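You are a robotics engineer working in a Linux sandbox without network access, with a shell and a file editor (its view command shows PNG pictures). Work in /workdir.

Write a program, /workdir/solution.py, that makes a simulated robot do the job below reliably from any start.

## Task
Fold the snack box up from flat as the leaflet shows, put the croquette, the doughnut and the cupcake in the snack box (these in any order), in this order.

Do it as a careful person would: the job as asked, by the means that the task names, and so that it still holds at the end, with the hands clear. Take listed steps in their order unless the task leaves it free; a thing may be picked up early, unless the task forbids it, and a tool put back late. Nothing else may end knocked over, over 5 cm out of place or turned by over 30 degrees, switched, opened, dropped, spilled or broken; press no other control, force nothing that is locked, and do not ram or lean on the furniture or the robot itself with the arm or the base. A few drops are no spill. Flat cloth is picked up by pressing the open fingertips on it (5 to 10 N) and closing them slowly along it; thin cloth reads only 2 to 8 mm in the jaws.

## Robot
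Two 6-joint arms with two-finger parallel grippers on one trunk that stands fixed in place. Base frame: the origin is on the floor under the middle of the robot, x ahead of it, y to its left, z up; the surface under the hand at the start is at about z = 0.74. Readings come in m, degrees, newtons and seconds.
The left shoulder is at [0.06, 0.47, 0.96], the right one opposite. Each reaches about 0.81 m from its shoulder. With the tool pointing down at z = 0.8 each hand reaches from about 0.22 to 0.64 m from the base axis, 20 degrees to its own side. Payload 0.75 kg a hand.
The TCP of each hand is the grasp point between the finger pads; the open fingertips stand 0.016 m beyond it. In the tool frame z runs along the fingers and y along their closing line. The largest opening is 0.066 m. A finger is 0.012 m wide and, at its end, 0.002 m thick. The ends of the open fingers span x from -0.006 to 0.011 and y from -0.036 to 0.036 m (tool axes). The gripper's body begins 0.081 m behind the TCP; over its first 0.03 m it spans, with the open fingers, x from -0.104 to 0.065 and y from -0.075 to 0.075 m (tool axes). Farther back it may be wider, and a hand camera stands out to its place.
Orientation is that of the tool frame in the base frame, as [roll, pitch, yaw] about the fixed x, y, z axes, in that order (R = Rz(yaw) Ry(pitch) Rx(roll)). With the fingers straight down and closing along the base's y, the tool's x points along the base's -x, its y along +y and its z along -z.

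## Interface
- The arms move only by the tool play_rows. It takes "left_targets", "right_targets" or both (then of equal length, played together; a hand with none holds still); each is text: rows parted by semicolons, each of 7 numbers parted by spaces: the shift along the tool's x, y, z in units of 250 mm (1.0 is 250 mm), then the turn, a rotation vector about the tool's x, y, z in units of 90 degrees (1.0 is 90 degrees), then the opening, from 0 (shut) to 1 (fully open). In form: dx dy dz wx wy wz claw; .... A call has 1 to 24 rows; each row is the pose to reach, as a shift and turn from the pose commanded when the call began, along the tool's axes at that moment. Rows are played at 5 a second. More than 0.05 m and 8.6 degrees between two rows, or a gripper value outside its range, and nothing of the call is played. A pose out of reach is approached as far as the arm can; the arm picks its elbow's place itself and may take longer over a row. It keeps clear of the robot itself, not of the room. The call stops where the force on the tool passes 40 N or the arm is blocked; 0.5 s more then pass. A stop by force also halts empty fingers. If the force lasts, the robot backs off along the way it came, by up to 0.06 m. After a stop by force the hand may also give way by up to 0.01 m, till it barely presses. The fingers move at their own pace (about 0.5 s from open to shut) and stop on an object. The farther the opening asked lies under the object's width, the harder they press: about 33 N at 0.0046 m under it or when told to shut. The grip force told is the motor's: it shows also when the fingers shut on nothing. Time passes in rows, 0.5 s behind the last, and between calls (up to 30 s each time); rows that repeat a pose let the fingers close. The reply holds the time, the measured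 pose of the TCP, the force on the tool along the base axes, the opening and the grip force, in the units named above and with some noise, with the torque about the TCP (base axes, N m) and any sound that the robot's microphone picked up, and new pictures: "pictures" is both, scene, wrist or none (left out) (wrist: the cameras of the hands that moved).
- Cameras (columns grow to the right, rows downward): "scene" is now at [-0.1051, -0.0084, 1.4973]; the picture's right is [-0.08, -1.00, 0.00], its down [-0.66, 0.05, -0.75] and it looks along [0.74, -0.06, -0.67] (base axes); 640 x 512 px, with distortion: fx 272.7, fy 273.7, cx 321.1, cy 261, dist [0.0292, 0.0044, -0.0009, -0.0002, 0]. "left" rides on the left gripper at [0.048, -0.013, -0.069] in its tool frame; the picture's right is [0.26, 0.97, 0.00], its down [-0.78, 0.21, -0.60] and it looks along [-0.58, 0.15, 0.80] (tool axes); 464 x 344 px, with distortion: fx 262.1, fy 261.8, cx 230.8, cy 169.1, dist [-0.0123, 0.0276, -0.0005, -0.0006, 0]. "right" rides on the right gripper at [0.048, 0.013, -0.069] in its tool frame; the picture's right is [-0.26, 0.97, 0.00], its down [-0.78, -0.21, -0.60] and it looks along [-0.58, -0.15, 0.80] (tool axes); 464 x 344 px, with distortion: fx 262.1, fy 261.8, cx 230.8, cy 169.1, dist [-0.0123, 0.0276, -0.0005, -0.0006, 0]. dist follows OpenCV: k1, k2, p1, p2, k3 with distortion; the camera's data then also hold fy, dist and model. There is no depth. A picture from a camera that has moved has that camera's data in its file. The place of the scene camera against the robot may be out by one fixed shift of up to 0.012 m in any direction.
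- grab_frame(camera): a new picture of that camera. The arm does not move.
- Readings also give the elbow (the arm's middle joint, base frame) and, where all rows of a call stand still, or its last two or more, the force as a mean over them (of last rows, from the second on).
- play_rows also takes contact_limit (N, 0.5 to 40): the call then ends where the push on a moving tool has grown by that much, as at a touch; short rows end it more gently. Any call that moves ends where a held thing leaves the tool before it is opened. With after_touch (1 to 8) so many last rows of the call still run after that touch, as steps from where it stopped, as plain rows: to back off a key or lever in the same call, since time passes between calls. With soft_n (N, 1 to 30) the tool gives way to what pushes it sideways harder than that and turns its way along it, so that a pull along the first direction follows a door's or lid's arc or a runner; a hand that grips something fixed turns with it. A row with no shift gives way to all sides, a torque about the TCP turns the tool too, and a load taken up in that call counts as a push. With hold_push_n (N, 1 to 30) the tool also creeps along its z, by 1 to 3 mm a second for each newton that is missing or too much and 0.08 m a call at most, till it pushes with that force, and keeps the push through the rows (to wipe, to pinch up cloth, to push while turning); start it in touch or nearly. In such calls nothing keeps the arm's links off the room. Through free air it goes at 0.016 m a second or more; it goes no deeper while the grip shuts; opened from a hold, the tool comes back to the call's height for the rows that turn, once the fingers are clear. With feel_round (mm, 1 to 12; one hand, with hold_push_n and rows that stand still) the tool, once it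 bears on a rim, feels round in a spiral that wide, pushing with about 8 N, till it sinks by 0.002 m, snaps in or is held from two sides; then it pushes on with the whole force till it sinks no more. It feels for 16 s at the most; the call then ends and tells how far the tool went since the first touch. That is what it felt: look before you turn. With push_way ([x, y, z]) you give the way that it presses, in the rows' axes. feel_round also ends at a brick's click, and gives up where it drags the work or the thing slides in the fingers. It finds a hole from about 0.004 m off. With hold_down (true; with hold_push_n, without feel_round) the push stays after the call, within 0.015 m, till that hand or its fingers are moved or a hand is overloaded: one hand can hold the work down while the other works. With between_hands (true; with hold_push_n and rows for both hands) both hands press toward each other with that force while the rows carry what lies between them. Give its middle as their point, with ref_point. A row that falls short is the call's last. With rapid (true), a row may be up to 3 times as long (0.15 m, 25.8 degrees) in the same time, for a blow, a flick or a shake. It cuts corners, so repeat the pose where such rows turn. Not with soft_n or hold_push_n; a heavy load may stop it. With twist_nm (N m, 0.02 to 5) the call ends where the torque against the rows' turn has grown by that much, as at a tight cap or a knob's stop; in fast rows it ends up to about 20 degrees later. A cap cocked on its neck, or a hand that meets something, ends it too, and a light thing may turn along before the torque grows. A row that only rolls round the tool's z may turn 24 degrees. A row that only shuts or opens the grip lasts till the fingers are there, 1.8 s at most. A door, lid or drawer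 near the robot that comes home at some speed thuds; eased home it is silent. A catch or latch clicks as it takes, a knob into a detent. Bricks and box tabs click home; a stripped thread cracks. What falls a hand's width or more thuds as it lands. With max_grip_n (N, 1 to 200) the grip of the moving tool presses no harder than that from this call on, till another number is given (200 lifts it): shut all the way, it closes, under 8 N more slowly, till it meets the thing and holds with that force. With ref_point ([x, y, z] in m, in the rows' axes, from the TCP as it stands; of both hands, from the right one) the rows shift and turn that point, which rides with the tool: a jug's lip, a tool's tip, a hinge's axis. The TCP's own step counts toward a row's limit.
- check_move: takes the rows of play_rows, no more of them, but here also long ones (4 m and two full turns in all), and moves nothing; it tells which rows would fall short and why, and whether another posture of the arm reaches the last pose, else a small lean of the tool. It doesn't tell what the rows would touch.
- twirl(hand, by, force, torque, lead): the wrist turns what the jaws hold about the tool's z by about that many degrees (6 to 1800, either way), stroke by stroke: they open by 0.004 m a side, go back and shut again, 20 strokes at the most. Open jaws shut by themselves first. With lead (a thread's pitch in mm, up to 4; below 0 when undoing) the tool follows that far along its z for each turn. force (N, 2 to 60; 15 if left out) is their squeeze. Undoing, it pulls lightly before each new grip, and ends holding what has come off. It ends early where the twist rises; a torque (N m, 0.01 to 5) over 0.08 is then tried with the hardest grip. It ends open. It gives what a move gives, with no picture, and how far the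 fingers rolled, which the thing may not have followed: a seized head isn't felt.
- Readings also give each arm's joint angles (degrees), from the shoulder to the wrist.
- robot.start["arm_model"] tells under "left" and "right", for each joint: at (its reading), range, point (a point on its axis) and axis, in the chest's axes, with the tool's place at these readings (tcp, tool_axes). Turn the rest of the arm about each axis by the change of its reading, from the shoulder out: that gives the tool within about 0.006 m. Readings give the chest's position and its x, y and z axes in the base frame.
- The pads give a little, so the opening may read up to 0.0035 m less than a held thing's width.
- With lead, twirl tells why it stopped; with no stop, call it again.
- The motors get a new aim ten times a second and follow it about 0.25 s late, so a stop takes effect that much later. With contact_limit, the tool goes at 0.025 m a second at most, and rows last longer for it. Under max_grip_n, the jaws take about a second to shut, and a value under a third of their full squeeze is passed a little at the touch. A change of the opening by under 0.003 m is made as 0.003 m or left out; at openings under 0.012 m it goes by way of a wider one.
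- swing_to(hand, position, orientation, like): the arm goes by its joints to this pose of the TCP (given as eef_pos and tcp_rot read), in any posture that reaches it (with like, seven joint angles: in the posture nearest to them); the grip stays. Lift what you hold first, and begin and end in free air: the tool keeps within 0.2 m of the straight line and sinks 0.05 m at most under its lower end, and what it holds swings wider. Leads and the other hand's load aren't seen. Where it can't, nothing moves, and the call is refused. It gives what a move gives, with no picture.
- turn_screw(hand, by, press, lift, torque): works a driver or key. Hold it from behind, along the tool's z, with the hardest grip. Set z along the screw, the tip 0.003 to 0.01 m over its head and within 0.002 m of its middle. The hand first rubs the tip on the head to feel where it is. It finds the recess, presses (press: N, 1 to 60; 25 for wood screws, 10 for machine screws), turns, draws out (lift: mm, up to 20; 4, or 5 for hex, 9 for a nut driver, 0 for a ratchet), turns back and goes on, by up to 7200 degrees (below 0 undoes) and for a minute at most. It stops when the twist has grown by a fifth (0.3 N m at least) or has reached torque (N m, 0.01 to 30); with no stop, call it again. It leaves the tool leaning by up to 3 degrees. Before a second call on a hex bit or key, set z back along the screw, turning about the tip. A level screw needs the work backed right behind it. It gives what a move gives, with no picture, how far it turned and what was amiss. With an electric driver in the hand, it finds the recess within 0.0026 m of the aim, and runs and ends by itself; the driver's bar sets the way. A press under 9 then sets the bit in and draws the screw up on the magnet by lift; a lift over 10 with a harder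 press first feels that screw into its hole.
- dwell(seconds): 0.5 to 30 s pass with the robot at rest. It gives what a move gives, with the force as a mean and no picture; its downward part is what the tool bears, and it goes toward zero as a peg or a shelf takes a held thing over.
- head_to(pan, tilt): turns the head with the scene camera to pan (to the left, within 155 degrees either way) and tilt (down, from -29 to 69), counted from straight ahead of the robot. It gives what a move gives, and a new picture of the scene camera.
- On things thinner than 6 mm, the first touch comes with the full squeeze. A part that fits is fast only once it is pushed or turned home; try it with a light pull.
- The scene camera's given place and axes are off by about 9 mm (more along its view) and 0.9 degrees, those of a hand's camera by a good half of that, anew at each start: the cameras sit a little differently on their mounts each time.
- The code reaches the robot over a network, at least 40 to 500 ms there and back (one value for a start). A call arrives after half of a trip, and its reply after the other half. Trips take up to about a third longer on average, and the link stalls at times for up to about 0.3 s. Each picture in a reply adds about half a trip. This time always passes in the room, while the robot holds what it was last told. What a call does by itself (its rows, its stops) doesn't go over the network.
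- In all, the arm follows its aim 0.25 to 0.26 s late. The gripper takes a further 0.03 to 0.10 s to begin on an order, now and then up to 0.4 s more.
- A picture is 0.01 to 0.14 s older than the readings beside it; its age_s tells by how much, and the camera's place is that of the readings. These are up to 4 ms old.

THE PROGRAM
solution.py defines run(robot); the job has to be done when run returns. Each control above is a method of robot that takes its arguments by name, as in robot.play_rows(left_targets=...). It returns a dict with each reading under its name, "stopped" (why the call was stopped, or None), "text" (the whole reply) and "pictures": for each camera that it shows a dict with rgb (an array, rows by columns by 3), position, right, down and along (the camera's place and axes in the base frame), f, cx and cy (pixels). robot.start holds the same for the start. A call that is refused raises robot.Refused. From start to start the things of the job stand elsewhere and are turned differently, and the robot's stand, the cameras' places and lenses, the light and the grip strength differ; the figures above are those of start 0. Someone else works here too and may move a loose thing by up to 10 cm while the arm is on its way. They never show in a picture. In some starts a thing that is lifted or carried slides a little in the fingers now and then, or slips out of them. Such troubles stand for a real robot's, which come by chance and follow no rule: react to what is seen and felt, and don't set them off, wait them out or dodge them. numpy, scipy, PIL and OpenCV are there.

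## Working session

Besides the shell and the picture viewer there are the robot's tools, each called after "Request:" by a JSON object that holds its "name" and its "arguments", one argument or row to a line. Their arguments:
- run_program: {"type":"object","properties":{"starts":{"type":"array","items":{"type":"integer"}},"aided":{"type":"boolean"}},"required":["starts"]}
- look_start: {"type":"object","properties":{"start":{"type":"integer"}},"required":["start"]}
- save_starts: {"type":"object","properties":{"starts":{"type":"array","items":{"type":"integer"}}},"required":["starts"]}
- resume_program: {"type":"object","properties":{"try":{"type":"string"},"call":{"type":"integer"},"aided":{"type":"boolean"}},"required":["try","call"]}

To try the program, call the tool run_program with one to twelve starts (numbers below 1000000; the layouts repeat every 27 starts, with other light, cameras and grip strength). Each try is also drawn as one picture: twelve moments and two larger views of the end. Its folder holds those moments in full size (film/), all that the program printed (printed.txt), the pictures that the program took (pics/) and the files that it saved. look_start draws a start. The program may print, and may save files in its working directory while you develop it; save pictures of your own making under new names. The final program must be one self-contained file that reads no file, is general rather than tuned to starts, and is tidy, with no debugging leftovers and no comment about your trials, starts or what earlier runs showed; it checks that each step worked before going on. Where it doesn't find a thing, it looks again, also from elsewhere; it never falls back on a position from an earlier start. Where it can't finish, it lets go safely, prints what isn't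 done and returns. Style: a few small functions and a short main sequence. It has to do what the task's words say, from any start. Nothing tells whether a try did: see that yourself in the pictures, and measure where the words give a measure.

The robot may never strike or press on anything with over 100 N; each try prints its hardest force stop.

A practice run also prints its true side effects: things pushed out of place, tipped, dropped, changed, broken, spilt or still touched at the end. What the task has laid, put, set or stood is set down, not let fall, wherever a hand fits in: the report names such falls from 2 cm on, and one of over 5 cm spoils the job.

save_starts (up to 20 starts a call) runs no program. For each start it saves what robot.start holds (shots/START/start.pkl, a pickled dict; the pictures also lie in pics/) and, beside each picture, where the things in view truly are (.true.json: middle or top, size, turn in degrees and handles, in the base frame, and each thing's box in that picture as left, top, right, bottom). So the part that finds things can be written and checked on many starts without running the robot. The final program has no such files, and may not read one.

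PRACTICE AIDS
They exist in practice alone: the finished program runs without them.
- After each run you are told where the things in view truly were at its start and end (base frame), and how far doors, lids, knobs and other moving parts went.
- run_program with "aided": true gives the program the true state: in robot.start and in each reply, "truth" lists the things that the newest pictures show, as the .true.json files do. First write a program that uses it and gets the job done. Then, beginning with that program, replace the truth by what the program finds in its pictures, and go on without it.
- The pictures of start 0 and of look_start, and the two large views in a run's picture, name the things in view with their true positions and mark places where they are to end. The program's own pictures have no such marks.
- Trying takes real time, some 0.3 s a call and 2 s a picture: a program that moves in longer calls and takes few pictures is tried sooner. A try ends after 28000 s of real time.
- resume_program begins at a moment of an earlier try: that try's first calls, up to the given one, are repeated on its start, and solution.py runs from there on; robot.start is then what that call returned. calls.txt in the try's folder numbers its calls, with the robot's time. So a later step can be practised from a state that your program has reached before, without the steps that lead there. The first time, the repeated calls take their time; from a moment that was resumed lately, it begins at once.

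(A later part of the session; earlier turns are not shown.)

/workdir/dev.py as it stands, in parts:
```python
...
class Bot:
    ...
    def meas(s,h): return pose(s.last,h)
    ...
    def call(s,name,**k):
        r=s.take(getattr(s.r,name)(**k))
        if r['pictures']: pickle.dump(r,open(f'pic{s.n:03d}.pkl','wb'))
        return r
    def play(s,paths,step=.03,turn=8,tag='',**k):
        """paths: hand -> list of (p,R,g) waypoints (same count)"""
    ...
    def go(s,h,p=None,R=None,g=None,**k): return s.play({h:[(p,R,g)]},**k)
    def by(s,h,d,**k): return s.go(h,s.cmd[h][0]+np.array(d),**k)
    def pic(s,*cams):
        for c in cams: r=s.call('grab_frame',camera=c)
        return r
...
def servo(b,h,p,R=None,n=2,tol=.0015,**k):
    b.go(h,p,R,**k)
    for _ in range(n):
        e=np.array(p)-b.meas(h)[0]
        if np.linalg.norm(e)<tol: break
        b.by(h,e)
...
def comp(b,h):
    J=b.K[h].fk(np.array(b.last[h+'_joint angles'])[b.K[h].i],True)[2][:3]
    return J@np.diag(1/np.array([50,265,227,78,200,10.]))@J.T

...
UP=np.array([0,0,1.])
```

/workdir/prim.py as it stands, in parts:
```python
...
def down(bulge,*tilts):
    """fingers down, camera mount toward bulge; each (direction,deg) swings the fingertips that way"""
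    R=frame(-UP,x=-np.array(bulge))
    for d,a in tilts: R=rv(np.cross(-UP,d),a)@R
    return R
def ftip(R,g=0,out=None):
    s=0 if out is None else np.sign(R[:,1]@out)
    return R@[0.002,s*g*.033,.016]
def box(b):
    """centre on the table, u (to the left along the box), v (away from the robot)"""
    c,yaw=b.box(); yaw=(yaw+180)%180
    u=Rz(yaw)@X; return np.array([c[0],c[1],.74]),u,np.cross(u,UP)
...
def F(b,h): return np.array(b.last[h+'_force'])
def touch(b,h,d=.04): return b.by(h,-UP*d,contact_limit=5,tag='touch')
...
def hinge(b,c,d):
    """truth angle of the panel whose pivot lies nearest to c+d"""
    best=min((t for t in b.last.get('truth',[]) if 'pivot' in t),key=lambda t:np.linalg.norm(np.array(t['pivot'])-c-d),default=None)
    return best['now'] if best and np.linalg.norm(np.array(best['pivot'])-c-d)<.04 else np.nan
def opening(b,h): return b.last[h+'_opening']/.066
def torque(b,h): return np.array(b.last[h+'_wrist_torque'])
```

```bash
cd /workdir; ls
```

```text
__pycache__
dev.py
fake.py
fitk.py
last.sh
o.sh
pics
prim.py
runs
shots
solution.py
start0
tools_v.py
v
```

```bash
cd /workdir; cat dev.py; cat prim.py
```

```text
import numpy as np, pickle, json, re
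from scipy.spatial.transform import Rotation as Rot
np.set_printoptions(precision=3,suppress=True,linewidth=200)
HANDS=('left','right')
def unit(v):
    v=np.array(v,float); return v/np.linalg.norm(v)
def rv(axis,deg): return Rot.from_rotvec(unit(axis)*np.radians(deg)).as_matrix()
def Rz(d): return rv([0,0,1],d)
def frame(z,y=None,x=None):
    z=unit(z)
    if y is None: y=np.cross(z,x)
    y=unit(np.array(y,float)-z*np.dot(y,z))
    return np.column_stack([np.cross(y,z),y,z])
def aim(az,el,roll=0):
    """fingers point to azimuth az, el below the horizon; roll 0: jaws level, camera underneath/behind"""
    return Rz(az)@rv([0,1,0],el-90)@np.diag([-1.,1,-1])@Rz(roll)
def pose(r,h):
    return np.array(r[h+'_eef_pos']), Rot.from_euler('xyz',r[h+'_tcp_rot'],degrees=True).as_matrix()
class Kin:
    def __init__(s,m):
        s.i=[0,1,3,4,5,6]
        s.at=np.array(m['at'])[s.i]; s.pt=np.array(m['point'])[s.i]+[0,0,.96]; s.ax=np.array(m['axis'])[s.i]
        s.rng=np.array(m['range'])[s.i]; s.tcp=np.array(m['tcp'])+[0,0,.96]; s.R=Rot.from_matrix(np.array(m['tool_axes']).T).as_matrix()
    def fk(s,q,jac=False):
        R=np.eye(3); t=np.zeros(3); P=[];A=[]
        for k in range(6):
            p=R@s.pt[k]+t; a=R@s.ax[k]; P.append(p);A.append(a)
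            Q=rv(a,q[k]-s.at[k]); R=Q@R; t=Q@(t-p)+p
        p=R@s.tcp+t
        if jac:
            P=np.array(P);A=np.array(A)
            return p,R@s.R,np.vstack([np.cross(A,p-P).T,A.T]),P
        return p,R@s.R
    def ik(s,p,R,q):
        q=np.array(q,float)
        for _ in range(60):
            p1,R1,J,_=s.fk(q,True)
            e=np.r_[p-p1,Rot.from_matrix(R@R1.T).as_rotvec()]
            if np.abs(e).max()<1e-4: break
            d=np.degrees(J.T@np.linalg.solve(J@J.T+1e-4*np.eye(6),e))
            q=np.clip(q+d*min(1,20/np.abs(d).max()),s.rng[:,0],s.rng[:,1])
        return q,np.linalg.norm(e[:3]),np.degrees(np.linalg.norm(e[3:]))
SHORT={'front wall':'F','back wall':'B','left front ear':'lfe','left back ear':'lbe','right front ear':'rfe','right back ear':'rbe','left outer wall':'lo','left wall top':'lt','left inner wall':'li','right outer wall':'ro','right wall top':'rt','right inner wall':'ri'}
class Bot:
    def __init__(s,robot):
        s.r=robot; s.last=robot.start; s.T={}
        s.cmd={h:pose(robot.start,h) for h in HANDS}; s.g={h:(1 if robot.start[h+'_opening']>.06 else robot.start[h+'_opening']/.066) for h in HANDS}
        s.K={h:Kin(robot.start['arm_model'][h] if 'arm_model' in robot.start else pickle.load(open('/workdir/shots/14/start.pkl','rb'))['arm_model'][h]) for h in HANDS}
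        s.log=open('log.txt','w'); s.n=0; s.lax=False; s.rec=[]; s.npic=0; s.both=True; s.take(robot.start,0)
    def p(s,*a): print(*a,file=s.log,flush=True)
    def take(s,r,n=1):
        s.n+=n; s.last={**s.last,**r}
        for t in r.get('truth',[]): s.T[t['name']]=t
        return r
    def box(s):
        b=s.T['snack box']; return np.array(b['centre']),b['yaw']
    def state(s):
        now={t['name']:t for t in s.last.get('truth',[])}
        b=now.get('snack box')
        return (f"box{b['centre']} y{b['yaw']:.0f} t{b['tilt']} " if b else '')+' '.join(f"{v}{now['snack box '+k]['now']:.0f}" for k,v in SHORT.items() if 'snack box '+k in now and abs(now['snack box '+k]['now'])>.5)
    def meas(s,h): return pose(s.last,h)
    def report(s,hs,tag=''):
        r=s.last
        s.p(f"#{s.n} {tag}",*[f"{h[0]}:{(np.array(r[h+'_eef_pos'])*1000).round().astype(int)} e{((s.meas(h)[0]-s.cmd[h][0])*1000).round().astype(int)} F{np.array(r[h+'_force']).round().astype(int)} o{r[h+'_opening']*1000:.0f}" for h in hs],'|',s.state(),(r['stopped'] or '').replace('the force on the tool changed by as much as was asked; the commanded pose now lies on the row\'s line, as far along as the tool got','touch'),*[f'{k}={r[k]}' for k in r if 'sound' in k or 'heard' in k])
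    def call(s,name,**k):
        r=s.take(getattr(s.r,name)(**k))
        if r['pictures']: pickle.dump(r,open(f'pic{s.n:03d}.pkl','wb'))
        return r
    def play(s,paths,step=.03,turn=8,tag='',**k):
        """paths: hand -> list of (p,R,g) waypoints (same count)"""
        hs=list(paths); rows={h:[] for h in hs}; cur={h:(*s.cmd[h],s.g[h]) for h in hs}
        for i in range(len(paths[hs[0]])):
            nxt={}
            for h in hs:
                p,R,g=paths[h][i]
                nxt[h]=(cur[h][0] if p is None else np.array(p,float),cur[h][1] if R is None else R,cur[h][2] if g is None else g)
            W={h:Rot.from_matrix(cur[h][1].T@nxt[h][1]).as_rotvec() for h in hs}
            n=int(max(max(np.linalg.norm(nxt[h][0]-cur[h][0])/step,np.degrees(np.linalg.norm(W[h]))/turn) for h in hs))+1
            for j in range(1,n+1):
                for h in hs:
                    rows[h].append((cur[h][0]+(nxt[h][0]-cur[h][0])*j/n,cur[h][1]@Rot.from_rotvec(W[h]*j/n).as_matrix(),cur[h][2]+(nxt[h][2]-cur[h][2])*j/n))
            cur=nxt
        N=len(rows[hs[0]]); pics=k.pop('pictures',None)
        for a in range(0,N,20):
            arg={}
            for h in hs:
                p0,R0=s.cmd[h]
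                arg[h+'_targets']=';'.join(' '.join('%.5f'%v for v in [*(R0.T@(p-p0)/.25),*(Rot.from_matrix(R0.T@R).as_rotvec()/(np.pi/2)),g]) for p,R,g in rows[h][a:a+20])
            if pics and a+20>=N: arg['pictures']=pics
            off={h:s.meas(h)[0]-s.cmd[h][0] for h in hs}
            r=s.call('play_rows',**arg,**k)
            for h in hs:
                p,R,g=rows[h][a:a+20][-1]; before=s.cmd[h]; s.cmd[h]=(p,R); s.g[h]=g
                if r['stopped']:
                    m=re.search(r'in row (\d+)',r['stopped'])
                    if m and "row's line" in r['stopped']:
                        i=int(m.group(1))-1; seq=[before]+[x[:2] for x in rows[h][a:a+20]]
                        (p0,R0),(p1,R1)=seq[i],seq[i+1]; d=p1-p0
                        t=np.clip((s.meas(h)[0]-p0)@d/max(d@d,1e-9),-2,1)
                        s.cmd[h]=(p0+t*d,R0@Rot.from_rotvec(Rot.from_matrix(R0.T@R1).as_rotvec()*max(t,0)).as_matrix())
                    else: s.cmd[h]=s.meas(h)
            s.rec.append(({h:s.cmd[h] for h in HANDS},{a:v for a,v in r.items() if a not in('pictures','text')},tag,hs)); pickle.dump(s.rec,open('rec.pkl','wb'))
            extra=[l for l in r['text'].split('\n') if not l.startswith(('time','left_','right_','chest','head','left joints','right joints','stopped in','stops so far'))]
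            s.report(HANDS if s.both else hs,tag)
            if extra: s.p('     ',extra)
            if 'out of reach' in r['text'] and not s.lax: raise SystemExit('out of reach')
            if r['stopped']: break
        return r
    def go(s,h,p=None,R=None,g=None,**k): return s.play({h:[(p,R,g)]},**k)
    def by(s,h,d,**k): return s.go(h,s.cmd[h][0]+np.array(d),**k)
    def pic(s,*cams):
        for c in cams: r=s.call('grab_frame',camera=c)
        return r
def tip(R,side=0,g=0): return R@np.array([0.002,side*(g*0.033+0.001),0.016])
def low(R): return 1 if R[2,1]<0 else -1
def boxframe(b,near=None):
    c,yaw=b.box()
    if near is not None: yaw=near+(yaw-near+90)%180-90
    B=Rz(yaw); c=np.array([c[0],c[1],.74])
    return (lambda x,y,z: c+B@np.array([x,y,z])/1000),B,yaw
def hold(b,h,n=12,rows=8):
    b.by(h,[0,0,-.045],contact_limit=5,tag='touch')
    b.play({h:[(None,None,None)]*rows},hold_push_n=n,hold_down=True,push_way=list(b.cmd[h][1].T@[0,0,-1]),tag='hold')
def servo(b,h,p,R=None,n=2,tol=.0015,**k):
    b.go(h,p,R,**k)
    for _ in range(n):
        e=np.array(p)-b.meas(h)[0]
        if np.linalg.norm(e)<tol: break
        b.by(h,e)
SH={'left':np.array([.06,.47,.96]),'right':np.array([.06,-.47,.96])}
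R0=np.array([[0,0,1.],[0,1,0],[-1,0,0]])
def joints(h,p,R):
    """analytic IK, wrist bent down; degrees as the robot reads them; also the spare reach"""
    w=np.array(p)-.2*R[:,2]-SH[h]; a=np.arctan2(w[1],w[0]); r=np.hypot(w[0],w[1]); d=np.linalg.norm(w)
    L1,L2=.3059,.3; dd=min(d,L1+L2-1e-6); e=np.arctan2(w[2],r)
    up=e+np.arccos((L1**2+dd**2-L2**2)/(2*L1*dd)); fo=e-np.arccos((L2**2+dd**2-L1**2)/(2*L2*dd))
    M=(Rz(np.degrees(a))@rv([0,1,0],-np.degrees(fo))).T@R@R0.T
    q6=np.degrees(np.arccos(np.clip(M[0,0],-1,1))); q5=np.degrees(np.arctan2(M[1,0],-M[2,0])); q7=np.degrees(np.arctan2(M[0,1],M[0,2]))
    q2=78.75-np.degrees(up); s=1 if h=='right' else -1
    return np.array([s*np.degrees(a),q2,90-q2-np.degrees(fo),s*q5,q6,s*q7]),L1+L2-d
def J(h,p,R):
    q,m=joints(h,p,R); return f"{q.round().astype(int)} spare{m*1000:.0f}"

def comp(b,h):
    J=b.K[h].fk(np.array(b.last[h+'_joint angles'])[b.K[h].i],True)[2][:3]
    return J@np.diag(1/np.array([50,265,227,78,200,10.]))@J.T

def C_at(b,h,p,R):
    J=b.K[h].fk(joints(h,p,R)[0],True)[2][:3]
    return J@np.diag(1/np.array([50,265,227,78,200,10.]))@J.T
UP=np.array([0,0,1.])
from dev import *
X,Y=np.array([1.,0,0]),np.array([0,1.,0])
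OTHER={'left':'right','right':'left'}; SIDE={'left':1,'right':-1}
def down(bulge,*tilts):
    """fingers down, camera mount toward bulge; each (direction,deg) swings the fingertips that way"""
    R=frame(-UP,x=-np.array(bulge))
    for d,a in tilts: R=rv(np.cross(-UP,d),a)@R
    return R
def ftip(R,g=0,out=None):
    s=0 if out is None else np.sign(R[:,1]@out)
    return R@[0.002,s*g*.033,.016]
def box(b):
    """centre on the table, u (to the left along the box), v (away from the robot)"""
    c,yaw=b.box(); yaw=(yaw+180)%180
    u=Rz(yaw)@X; return np.array([c[0],c[1],.74]),u,np.cross(u,UP)
def two(b,h,path,**k):
    return b.play({h:path,OTHER[h]:[(None,None,None)]*len(path)},**k)
def F(b,h): return np.array(b.last[h+'_force'])
def touch(b,h,d=.04): return b.by(h,-UP*d,contact_limit=5,tag='touch')
def press(b,h,n,side=np.zeros(3)):
    for _ in range(3):
        e=-n*UP+side+F(b,h)
        if np.linalg.norm(e)<3.5: break
        two(b,h,[(b.cmd[h][0]+.8*comp(b,h)@e,None,None)]*2,tag='press',step=.008)
def relax(b,h,d=np.zeros(3)):
    p=b.meas(h)[0]; b.play({h:[(p,None,None),(p+d,None,None)]},tag='relax')
def hook(b,h,n,N,L,rise,out):
    """fingertip on the table outside an edge; returns the tip pose at the edge"""
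    e=np.cross(UP,n); p0=b.meas(h)[0]
    two(b,h,[(p0+n*.016+comp(b,h)@(3*n-2*UP),None,None)],step=.008,tag='slide')
    p0=None
    for i in range(30):
        f=F(b,h); p=b.meas(h)[0]; C=comp(b,h)
        if p0 is None and -f@n>N-3: p0=p
        dz=0 if p0 is None else p[2]-p0[2]
        th=np.arcsin(np.clip(dz/L,0,.95)); a=n*np.cos(th)-UP*np.sin(th); t=n*np.sin(th)+UP*np.cos(th)
        print(f"dz{dz*1e3:.1f} N{-f@a:.0f} Fz{f[2]:.1f} Fe{f@e:.0f} H{F(b,OTHER[h]).round()} {b.state()}",file=out,flush=True)
        if i>8 and p0 is None: raise SystemExit('no edge')
        if dz>rise or (p0 is not None and -f@a<N*.3): break
        d=.7*C@(np.clip(N+f@a,-4,6)*a+.4*(f@e)*e)
        d+=t*(.005 if p0 is not None else 0)+(.5*(f[2]-5)*C@UP if p0 is None else 0)
        two(b,h,[(b.cmd[h][0]+d,None,None)]*2,tag='up')
    return p0 if p0 is not None else b.meas(h)[0]
def servo2(b,h,p,n=3,tol=.0015,**k):
    for _ in range(n):
        e=p-b.meas(h)[0]
        if np.linalg.norm(e)<tol: break
        two(b,h,[(b.cmd[h][0]+e,None,None)]*2,tag='servo',**k)

def ang(b,name): return b.T['snack box '+name]['now']
def hook2(b,h,n,N,L,rise,name,H=22,share=.6,up=.005):
    """both fingertips have just touched down"""
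    o=OTHER[h]; e=np.cross(UP,n); s=''; h0=b.meas(o)[0]; CH=comp(b,o)
    def step(d,P): return b.play({h:[(b.cmd[h][0]+d,None,None)]*2,o:[(h0+CH@(-H*UP-P*n),None,None)]*2},step=.008,tag='hook')
    step(np.zeros(3),0)
    step(n*.016+comp(b,h)@(3*n-2*UP),3)
    for i in range(5):
        f=F(b,h)
        if -f@n>N-3 and abs(f@e)<3: break
        step(.8*comp(b,h)@(np.clip(N+f@n,-4,9)*n+(f@e)*e+(f[2]-5)*UP),share*N)
    else: return b.meas(h)[0],False,'no edge'
    p0=b.meas(h)[0]; ok=False
    for i in range(20):
        f=F(b,h); p=b.meas(h)[0]; dz=p[2]-p0[2]
        th=np.arcsin(np.clip(dz/L,0,.95)); a=n*np.cos(th)-UP*np.sin(th); t=n*np.sin(th)+UP*np.cos(th)
        s+=f" [{dz*1e3:.1f} {L*1e3*np.sin(np.radians(ang(b,name)))-dz*1e3:+.1f} N{-f@a:.0f} e{f@e:.0f} z{f[2]:.0f}]"
        if -f@a<N*.3 or f[2]<-12: break
        if dz>rise: ok=True; break
        step(.7*comp(b,h)@(np.clip(N+f@a,-4,6)*a+.6*(f@e)*e)+t*up,share*N)
    return p0,ok,s+f" holder{((b.meas(o)[0]-h0)*1e3).round()}{F(b,o).round()}"

def hinge(b,c,d):
    """truth angle of the panel whose pivot lies nearest to c+d"""
    best=min((t for t in b.last.get('truth',[]) if 'pivot' in t),key=lambda t:np.linalg.norm(np.array(t['pivot'])-c-d),default=None)
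    return best['now'] if best and np.linalg.norm(np.array(best['pivot'])-c-d)<.04 else np.nan
def opening(b,h): return b.last[h+'_opening']/.066
def torque(b,h): return np.array(b.last[h+'_wrist_torque'])
```

```bash
cd /workdir; cat runs/038_start16/solution.py; cat last.sh o.sh; cat fake.py; cat tools_v.py
```

```text
import sys; sys.path.insert(0,'/workdir')
from prim import *
def seat(b,h,p,R,g):
    b.play({h:[(p+UP*.07,R,g),(p+UP*.014,R,g)]}); servo(b,h,p+UP*.014); touch(b,h)
def load(b,h,H):
    for _ in range(4):
        e=H-F(b,h)[2]
        if abs(e)<2.5: break
        b.play({h:[(b.cmd[h][0]-.75*e*comp(b,h)@UP,None,None)]*3},step=.008)
def wall(b,h,s,out,G,H,PP):
    g=lambda: opening(b,h)
    def rep(tag):
        p,R=b.meas(h); t=np.degrees(np.arcsin(R[:,2]@n)); c1=box(b)[0]; i=p+ftip(R,g(),n)
        print(f"{tag}[t{t:.0f} a{hinge(b,c1,o*.066):.0f} in{(i-c1)@o*1e3:.0f},{(i-c1)[2]*1e3:.0f} o{g()*66:.0f} g{b.last[h+'_grip_force']:.0f} n{F(b,h)@n:.0f} z{F(b,h)[2]:.0f} b{(c1-c)@n*1e3:.0f}]",end=' ',file=out,flush=True)
    for k in range(5):
        c,u,v=box(b); o=s*v; n=-o; e=np.cross(UP,n); a=hinge(b,c,o*.066); Rt=lambda t: down(u,(n,t)); Hh=c+o*.0664+UP*.0015
        print(f'\n{s} rest {a:.1f}',end=' ',file=out)
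        if a>24: break
        if k==4 or c[0]<.3: return
        flat=a<4; t=10 if flat else 0; R=Rt(t); kw=lambda: dict(hold_push_n=H,push_way=list(b.cmd[h][1].T@-UP))
        seat(b,h,c+o*(.0664+.0484*np.cos(np.radians(a))+.005)-ftip(R,1,o),R,1); b.play({h:[(None,None,None)]*6},**kw())
        A=b.cmd[h][0]+ftip(R,1,o)
        while t>-8 and torque(b,h)@e>-.1:
            t-=.7; R=Rt(t); b.play({h:[(A-ftip(R,1,o),R,1)]*2},**kw())
        rep('lv'); t0=t; P=comp(b,h)@(PP*n); P[2]=0
        b.play({h:[(None,None,0)]*3},max_grip_n=G if flat else 15,**kw())
        A=b.cmd[h][0]+ftip(R,1,n)
        b.play({h:[(b.cmd[h][0]+P,None,0)]*3},step=.005,**kw()); rep('sq')
        for dt in [15,30]:
            if g()<.5: break
            R=Rt(t0-dt); b.play({h:[(A+P+n*dt*.0004-ftip(R,g(),n),R,0)]*5},turn=1.5,step=.008,**kw()); rep('')
        b.cmd[h]=(b.meas(h)[0]-comp(b,h)@F(b,h),b.cmd[h][1])
        if g()>.5: b.call('dwell',seconds=3)
        p,R=b.meas(h); I=p+ftip(R,g(),n)
        b.play({h:[(p,R,0),(I+UP*.004-ftip(R,1,n),R,1),(I+UP*.06-ftip(Rt(0),1,n),Rt(0),1)]},step=.01); b.cmd[h]=(b.meas(h)[0],b.cmd[h][1])
    def at(th,r,g): return (Hh+(o*np.cos(np.radians(th))+UP*np.sin(np.radians(th)))*r,down(u,(n,90-th)),g)
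    edge=lambda th: Hh+(o*np.cos(np.radians(th))+UP*np.sin(np.radians(th)))*.0484
    R=Rt(0); z=edge(a)[2]-.745; p=Hh+o*.018+UP*.02
    b.play({h:[(p+UP*.05,R,1)]}); servo(b,h,p); rep('seat')
    path=[]
    for th in np.linspace(a,90,7):
        d=z*np.cos(np.radians(th))/np.sin(np.radians(th)); E=edge(th)
        path.append((E-o*d/2-UP*(z-.016)+b.cmd[h][0]-b.meas(h)[0]+comp(b,h)@(-4*UP),R,max(d/.066,0) if th<90 else 0))
    b.play({h:path+[(None,None,0)]*2},max_grip_n=200,step=.01); rep('pinch')
    p=b.meas(h)[0]; b.play({h:[(p,None,.15),(p*[1,1,0]+UP*.780,None,.15)]},step=.01); servo(b,h,p*[1,1,0]+UP*.780); b.play({h:[(None,None,0)]*3}); rep('deep')
    Hh=b.meas(h)[0]*[1,1,0]+UP*.7415; r=b.meas(h)[0][2]-.7415; Hh=Hh+comp(b,h)@(-6*UP)
    b.play({h:[at(y,r,0) for y in np.linspace(90,147,10)[1:]]},step=.01,turn=7); b.call('dwell',seconds=6); rep('over')
    b.play({h:[at(y,r,0) for y in np.linspace(147,90,10)[1:]]},step=.01,turn=7)
    p,R=b.meas(h); b.play({h:[(p,None,.4),(p+UP*.07,None,.4)]},step=.015); rep('rest')
def run(robot):
    b=Bot(robot); b.both=False; out=open('out.txt','w'); h='left'
    b.play({'left':[([.3,.3,.95],down(Y),1)],'right':[([.33,-.25,.95],down(-Y),0)]})
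    b.pic('scene')
    wall(b,h,1,out,19,16,9)
    wall(b,h,-1,out,19,16,9)
    b.go(h,[.25,.35,.95]); b.pic('scene')
d=$(ls -d /workdir/runs/* | tail -1); echo $d; cat $d/log.txt | cut -c1-260; ls $d/pics/*.png | xargs -n1 basename | tr '\n' ' '
d=$(ls -d /workdir/runs/* | tail -1); echo $d; cat $d/out.txt | sed -e 's/box\[/[/' | cut -c1-330; grep -A0 -E "reach|stopped in row [0-9]+ \(.*\): the" $d/log.txt | cut -c1-260 | head -${1:-4}; ls $d/pics/*.png | xargs -n1 basename | tr '\n' ' '
import sys,os,runpy,copy
sys.path.insert(0,'/workdir')
from dev import *
class Fake:
    class Refused(Exception): pass
    def __init__(s,n):
        s.start=pickle.load(open(f'/workdir/shots/{n}/start.pkl','rb'))
        T={}
        for c in ['scene','left','right']:
            for t in json.load(open(f'/workdir/shots/{n}/pics/000_{c}.true.json'))['things']: T[t['name']]=t
        s.start['truth']=list(T.values()); s.P={h:pose(s.start,h) for h in HANDS}; s.g={h:1 for h in HANDS}; s.n=0; s.warn=set()
    def reply(s,stopped=None):
        r={k:v for k,v in s.start.items() if k!='arm_model'}; r['stopped']=stopped; r['text']='time'; r['pictures']={}; s.n+=1
        for h in HANDS:
            p,R=s.P[h]; r[h+'_eef_pos']=list(p); r[h+'_tcp_rot']=list(Rot.from_matrix(R).as_euler('xyz',degrees=True)); r[h+'_opening']=s.g[h]*.066
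            r[h+'_joint angles']=list(np.insert(joints(h,p,R)[0],2,0))
        return r
    def play_rows(s,left_targets=None,right_targets=None,contact_limit=None,**k):
        stopped=None
        for h,t in (('left',left_targets),('right',right_targets)):
            if not t: continue
            p0,R0=s.P[h]; rows=np.array([r.split() for r in t.split(';')],float); assert len(rows)<=24
            for i,r in enumerate(rows):
                p,R=p0+R0@r[:3]*.25,R0@Rot.from_rotvec(r[3:6]*np.pi/2).as_matrix(); s.g[h]=r[6]
                z=(p+tip(R,low(R),r[6]))[2]
                if z<.741: 
                    p=p+[0,0,.741-z]
                    if contact_limit: stopped=f"stopped in row {i+1} row's line"
                s.P[h]=(p,R); q,m=joints(h,p,R)
                if (m<.005 or q[4]<10 or q[4]>122 or abs(q[5])>172 or q[1]>69 or abs(q[3])>150) and (s.n//12,h) not in s.warn: s.warn.add((s.n//12,h)); print('call',s.n+1,h,J(h,p,R))
                if stopped: break
        return s.reply(stopped)
    def swing_to(s,hand,position,orientation,like=None):
        s.P[hand]=(np.array(position),Rot.from_euler('xyz',orientation,degrees=True).as_matrix()); return s.reply()
    def __getattr__(s,n): return lambda **k: s.reply()
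os.makedirs('/tmp/fake',exist_ok=True); os.chdir('/tmp/fake')
runpy.run_path('/workdir/solution.py')['run'](Fake(int(sys.argv[1]))); print('fake ok')
import cv2, numpy as np, sys
def montage(files, cols, out, crop=None, scale=1, labels=None):
    ims=[]
    for i,f in enumerate(files):
        im=cv2.imread(f) if isinstance(f,str) else f
        if crop: im=im[crop[1]:crop[3],crop[0]:crop[2]]
        im=cv2.resize(im,None,fx=scale,fy=scale,interpolation=cv2.INTER_CUBIC if scale>=1 else cv2.INTER_AREA)
        if labels: cv2.putText(im,str(labels[i]),(3,14),0,0.5,(0,255,255),1)
        ims.append(im)
    h=max(i.shape[0] for i in ims); w=max(i.shape[1] for i in ims)
    rows=(len(ims)+cols-1)//cols
    M=np.zeros((rows*h,cols*w,3),np.uint8)
    for i,im in enumerate(ims):
        M[(i//cols)*h:(i//cols)*h+im.shape[0],(i%cols)*w:(i%cols)*w+im.shape[1]]=im
    cv2.imwrite(out,M)
def project(pic,P):
    P=np.asarray(P,float)-np.array(pic['position']); z=P@np.array(pic['along'])
    x=P@np.array(pic['right'])/z; y=P@np.array(pic['down'])/z
    k1,k2,p1,p2,k3=pic['dist']; r=x*x+y*y; s=1+r*(k1+r*(k2+r*k3))
    u=pic['f']*(x*s+2*p1*x*y+p2*(r+2*x*x))+pic['cx']; v=pic['fy']*(y*s+p1*(r+2*y*y)+2*p2*x*y)+pic['cy']
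    return np.where(z>0,u,-1e3),np.where(z>0,v,-1e3)
def topview(pic,x0=.05,x1=.9,y0=-.6,y1=.6,res=.003,z=.741):
    X,Y=np.meshgrid(np.arange(x1,x0,-res),np.arange(y1,y0,-res),indexing='ij')
    u,v=project(pic,np.dstack([X,Y,np.full_like(X,z)]))
    return cv2.remap(np.ascontiguousarray(pic['rgb'][...,::-1]),u.astype('f4'),v.astype('f4'),cv2.INTER_LINEAR)
```

View /workdir/start0/pics/000_scene.png

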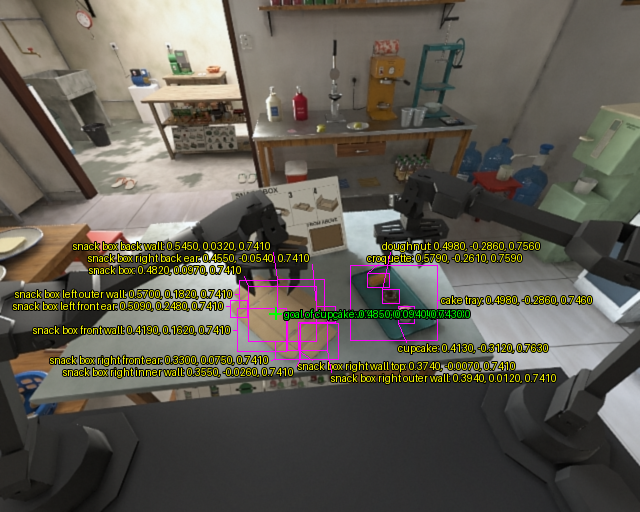

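```bash
cd /workdir; ls v/ | head -80; ls runs; python3 -c "
import json
d=json.load(open('shots/16/pics/000_scene.true.json'))
for t in d['things']: print(t)
"
```

```text
a.png
b.png
003_start0
004_start6
005_start6
006_start6
007_start6
008_start6
009_start6
010_start14
011_start14
012_start14
013_start14
014_start14
015_start14
016_start14
017_start14
018_start14
019_start14
020_start6
021_start6
022_start6
023_start6
024_start6
025_start6
026_start6
027_start6
028_start6
029_start16
030_start16
031_start16
032_start16
033_start16
034_start16
035_start16
036_start16
037_start16
038_start16
039_start16
{'name': 'snack box', 'centre': [0.371, 0.198, 0.741], 'size': [0.196, 0.133, 0.003], 'yaw': 84.0, 'tilt': 0, 'foot_top_z': [0.74, 0.743], 'box': [231, 267, 313, 318]}
{'name': 'croquette', 'centre': [0.377, -0.23, 0.759], 'size': [0.078, 0.036, 0.03], 'yaw': 78.0, 'tilt': 0, 'foot_top_z': [0.744, 0.774], 'box': [416, 289, 447, 307]}
{'name': 'snack box inside', 'top': [0.367, 0.199, 0.743], 'size': [0.152, 0.106], 'yaw': 84.0}
{'name': 'doughnut', 'centre': [0.46, -0.247, 0.756], 'size': [0.057, 0.054, 0.024], 'yaw': 78.0, 'tilt': 0, 'foot_top_z': [0.744, 0.768], 'box': [423, 265, 445, 283]}
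{'name': 'cupcake', 'centre': [0.546, -0.265, 0.763], 'size': [0.048, 0.048, 0.039], 'yaw': 78.0, 'tilt': 0, 'foot_top_z': [0.744, 0.783], 'box': [429, 241, 441, 259]}
{'name': 'snack box left outer wall', 'centre': [0.357, 0.077, 0.741], 'moves': 'turns', 'axis': [-0.99, 0.11, 0.0], 'pivot': [0.36, 0.101, 0.741], 'now': 0.0, 'shut_open': [90.0, 0.0], 'box': [301, 277, 330, 322]}
{'name': 'snack box back wall', 'centre': [0.281, 0.209, 0.741], 'moves': 'turns', 'axis': [0.11, 0.99, 0.0], 'pivot': [0.305, 0.206, 0.741], 'now': 0.0, 'shut_open': [90.0, 0.0], 'box': [225, 304, 300, 335]}
{'name': 'snack box left back ear', 'centre': [0.268, 0.085, 0.741], 'handles': [[0.27, 0.06, 0.741]], 'moves': 'turns', 'axis': [-0.99, 0.11, 0.0], 'pivot': [0.27, 0.114, 0.741], 'now': 0.0, 'shut_open': [90.0, 0.0], 'box': [296, 318, 323, 335]}
{'name': 'snack box left wall top', 'centre': [0.354, 0.05, 0.741], 'moves': 'turns', 'axis': [-0.99, 0.11, 0.0], 'pivot': [0.355, 0.053, 0.741], 'now': 0.0, 'shut_open': [90.0, 0.0], 'box': [320, 281, 331, 321]}
{'name': 'snack box left inner wall', 'centre': [0.351, 0.023, 0.741], 'handles': [[0.35, 0.007, 0.741]], 'moves': 'turns', 'axis': [-0.99, 0.11, 0.0], 'pivot': [0.354, 0.046, 0.741], 'now': 0.0, 'shut_open': [90.0, 0.0], 'box': [322, 282, 347, 323]}
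{'name': 'snack box front wall', 'centre': [0.461, 0.188, 0.741], 'moves': 'turns', 'axis': [-0.11, -0.99, 0.0], 'pivot': [0.437, 0.191, 0.741], 'now': 0.0, 'shut_open': [90.0, 0.0], 'box': [250, 255, 316, 277]}
{'name': 'snack box left front ear', 'centre': [0.446, 0.065, 0.741], 'handles': [[0.439, 0.04, 0.741]], 'moves': 'turns', 'axis': [-0.99, 0.11, 0.0], 'pivot': [0.451, 0.094, 0.741], 'now': 0.0, 'shut_open': [90.0, 0.0], 'box': [312, 265, 335, 280]}
{'name': 'snack box right outer wall', 'centre': [0.385, 0.32, 0.741], 'moves': 'turns', 'axis': [0.99, -0.11, 0.0], 'pivot': [0.382, 0.296, 0.741], 'now': 0.0, 'shut_open': [90.0, 0.0], 'box': [214, 263, 249, 305]}
{'name': 'snack box right back ear', 'centre': [0.296, 0.332, 0.741], 'handles': [[0.303, 0.356, 0.741]], 'moves': 'turns', 'axis': [0.99, -0.11, 0.0], 'pivot': [0.291, 0.303, 0.741], 'now': 0.0, 'shut_open': [90.0, 0.0], 'box': [206, 302, 231, 319]}
{'name': 'cake tray', 'centre': [0.46, -0.247, 0.746], 'size': [0.18, 0.3, 0.013], 'yaw': 78.0, 'tilt': 0, 'foot_top_z': [0.74, 0.753], 'box': [393, 233, 468, 329]}
{'name': 'snack box right wall top', 'centre': [0.388, 0.347, 0.741], 'moves': 'turns', 'axis': [0.99, -0.11, 0.0], 'pivot': [0.388, 0.344, 0.741], 'now': 0.0, 'shut_open': [90.0, 0.0], 'box': [213, 264, 233, 300]}
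```

```bash
cd /workdir
cat > solution.py <<'E'
import sys; sys.path.insert(0,'/workdir')
from prim import *
def seat(b,h,p,R,g):
    b.play({h:[(p+UP*.07,R,g),(p+UP*.014,R,g)]}); servo(b,h,p+UP*.014); touch(b,h)
def wall(b,h,s,out,G,H):
    g=lambda: opening(b,h)
    def rep(tag):
        p,R=b.meas(h); t=np.degrees(np.arcsin(R[:,2]@n)); c1=box(b)[0]; i=p+ftip(R,g(),n)
        print(f"{tag}[t{t:.0f} a{hinge(b,c1,o*.066):.0f} in{(i-c1)@o*1e3:.0f},{(i-c1)[2]*1e3:.0f} o{g()*66:.0f} g{b.last[h+'_grip_force']:.0f} n{F(b,h)@n:.0f} z{F(b,h)[2]:.0f} b{(c1-c)@n*1e3:.0f}]",end=' ',file=out,flush=True)
    for k in range(5):
        c,u,v=box(b); o=s*v; n=-o; e=np.cross(UP,n); a=hinge(b,c,o*.066); Rt=lambda t: down(u,(n,t)); Hh=c+o*.0664+UP*.0015
        print(f'\n{s} rest {a:.1f}',end=' ',file=out)
        if a>22: break
        if k==4 or c[0]<.3: return
        flat=a<4; t=10 if flat else 0; R=Rt(t); HH=H if flat else 15; kw=lambda: dict(hold_push_n=HH,push_way=list(b.cmd[h][1].T@-UP))
        seat(b,h,c+o*(.0664+.0484*np.cos(np.radians(a))+.005)-ftip(R,1,o),R,1); b.play({h:[(None,None,None)]*6},**kw())
        A=b.cmd[h][0]+ftip(R,1,o)
        while t>-8 and torque(b,h)@e>-.1:
            t-=.7; R=Rt(t); b.play({h:[(A-ftip(R,1,o),R,1)]*2},**kw())
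        rep('lv'); t0=t
        if flat:
            p0=b.meas(h)[0]
            for i in range(8):
                P=comp(b,h)@(3*n); P[2]=0
                b.play({h:[(b.cmd[h][0]+P,None,None)]*3},step=.005,**kw())
                if (b.meas(h)[0]-p0)@n>.003: break
            rep(f'dr{i}')
        A=b.cmd[h][0]+ftip(R,1,n)+n*.002
        b.play({h:[(A-ftip(R,.9,n),None,0)]*4},max_grip_n=G if flat else 12,**kw()); rep('sq')
        for dt in [10,20,32]:
            if g()<.5: break
            R=Rt(t0-dt); b.play({h:[(A+n*dt*.0003*flat-ftip(R,g(),n),R,0)]*3},turn=1.5,step=.008,**kw()); rep('')
        b.cmd[h]=(b.meas(h)[0]-comp(b,h)@F(b,h),b.cmd[h][1])
        if g()>.5: b.call('dwell',seconds=3)
        p,R=b.meas(h); I=p+ftip(R,g(),n)
        b.play({h:[(p,R,0),(I+UP*.004-ftip(R,1,n),R,1),(I+UP*.06-ftip(Rt(0),1,n),Rt(0),1)]},step=.01); b.cmd[h]=(b.meas(h)[0],b.cmd[h][1])
    def at(th,r,g): return (Hh+(o*np.cos(np.radians(th))+UP*np.sin(np.radians(th)))*r,down(u,(n,90-th)),g)
    edge=lambda th: Hh+(o*np.cos(np.radians(th))+UP*np.sin(np.radians(th)))*.0484
    R=Rt(0); z=edge(a)[2]-.745; p=Hh+o*.018+UP*.02
    b.play({h:[(p+UP*.05,R,1)]}); servo(b,h,p); rep('seat')
    path=[]
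    for th in np.linspace(a,90,7):
        d=z*np.cos(np.radians(th))/np.sin(np.radians(th)); E=edge(th)
        path.append((E-o*d/2-UP*(z-.016)+b.cmd[h][0]-b.meas(h)[0]+comp(b,h)@(-4*UP),R,max(d/.066,0) if th<90 else 0))
    b.play({h:path+[(None,None,0)]*2},max_grip_n=200,step=.01); rep('pinch')
    p=b.meas(h)[0]; b.play({h:[(p,None,.15),(p*[1,1,0]+UP*.780,None,.15)]},step=.01); servo(b,h,p*[1,1,0]+UP*.780); b.play({h:[(None,None,0)]*3}); rep('deep')
    Hh=b.meas(h)[0]*[1,1,0]+UP*.7415; r=b.meas(h)[0][2]-.7415; Hh=Hh+comp(b,h)@(-6*UP)
    b.play({h:[at(y,r,0) for y in np.linspace(90,145,10)[1:]]},step=.01,turn=7); b.call('dwell',seconds=6); rep('over')
    b.play({h:[at(y,r,0) for y in np.linspace(145,90,10)[1:]]},step=.01,turn=7)
    p,R=b.meas(h); b.play({h:[(p,None,.4),(p+UP*.07,None,.4)]},step=.015); rep('rest')
def run(robot):
    b=Bot(robot); b.both=False; out=open('out.txt','w'); h='left'
    b.play({'left':[([.3,.3,.95],down(Y),1)],'right':[([.33,-.25,.95],down(-Y),0)]})
    b.pic('scene')
    c,u,v=box(b); R=down(u); seat(b,h,c-ftip(R),R,0); b.play({h:[(None,None,None)]*4},hold_push_n=8); b.play({h:[(b.cmd[h][0]+[.06,.06,0],None,None)]},hold_push_n=8,step=.01)
    b.cmd[h]=(b.meas(h)[0],b.cmd[h][1]); b.by(h,UP*.08); b.cmd[h]=(b.meas(h)[0],b.cmd[h][1]); b.pic('scene')
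    wall(b,h,1,out,17,21)
    wall(b,h,-1,out,17,21)
    b.go(h,[.25,.35,.95]); b.pic('scene')
E
python3 fake.py 16 | tail -5
```

```text
fake ok
```

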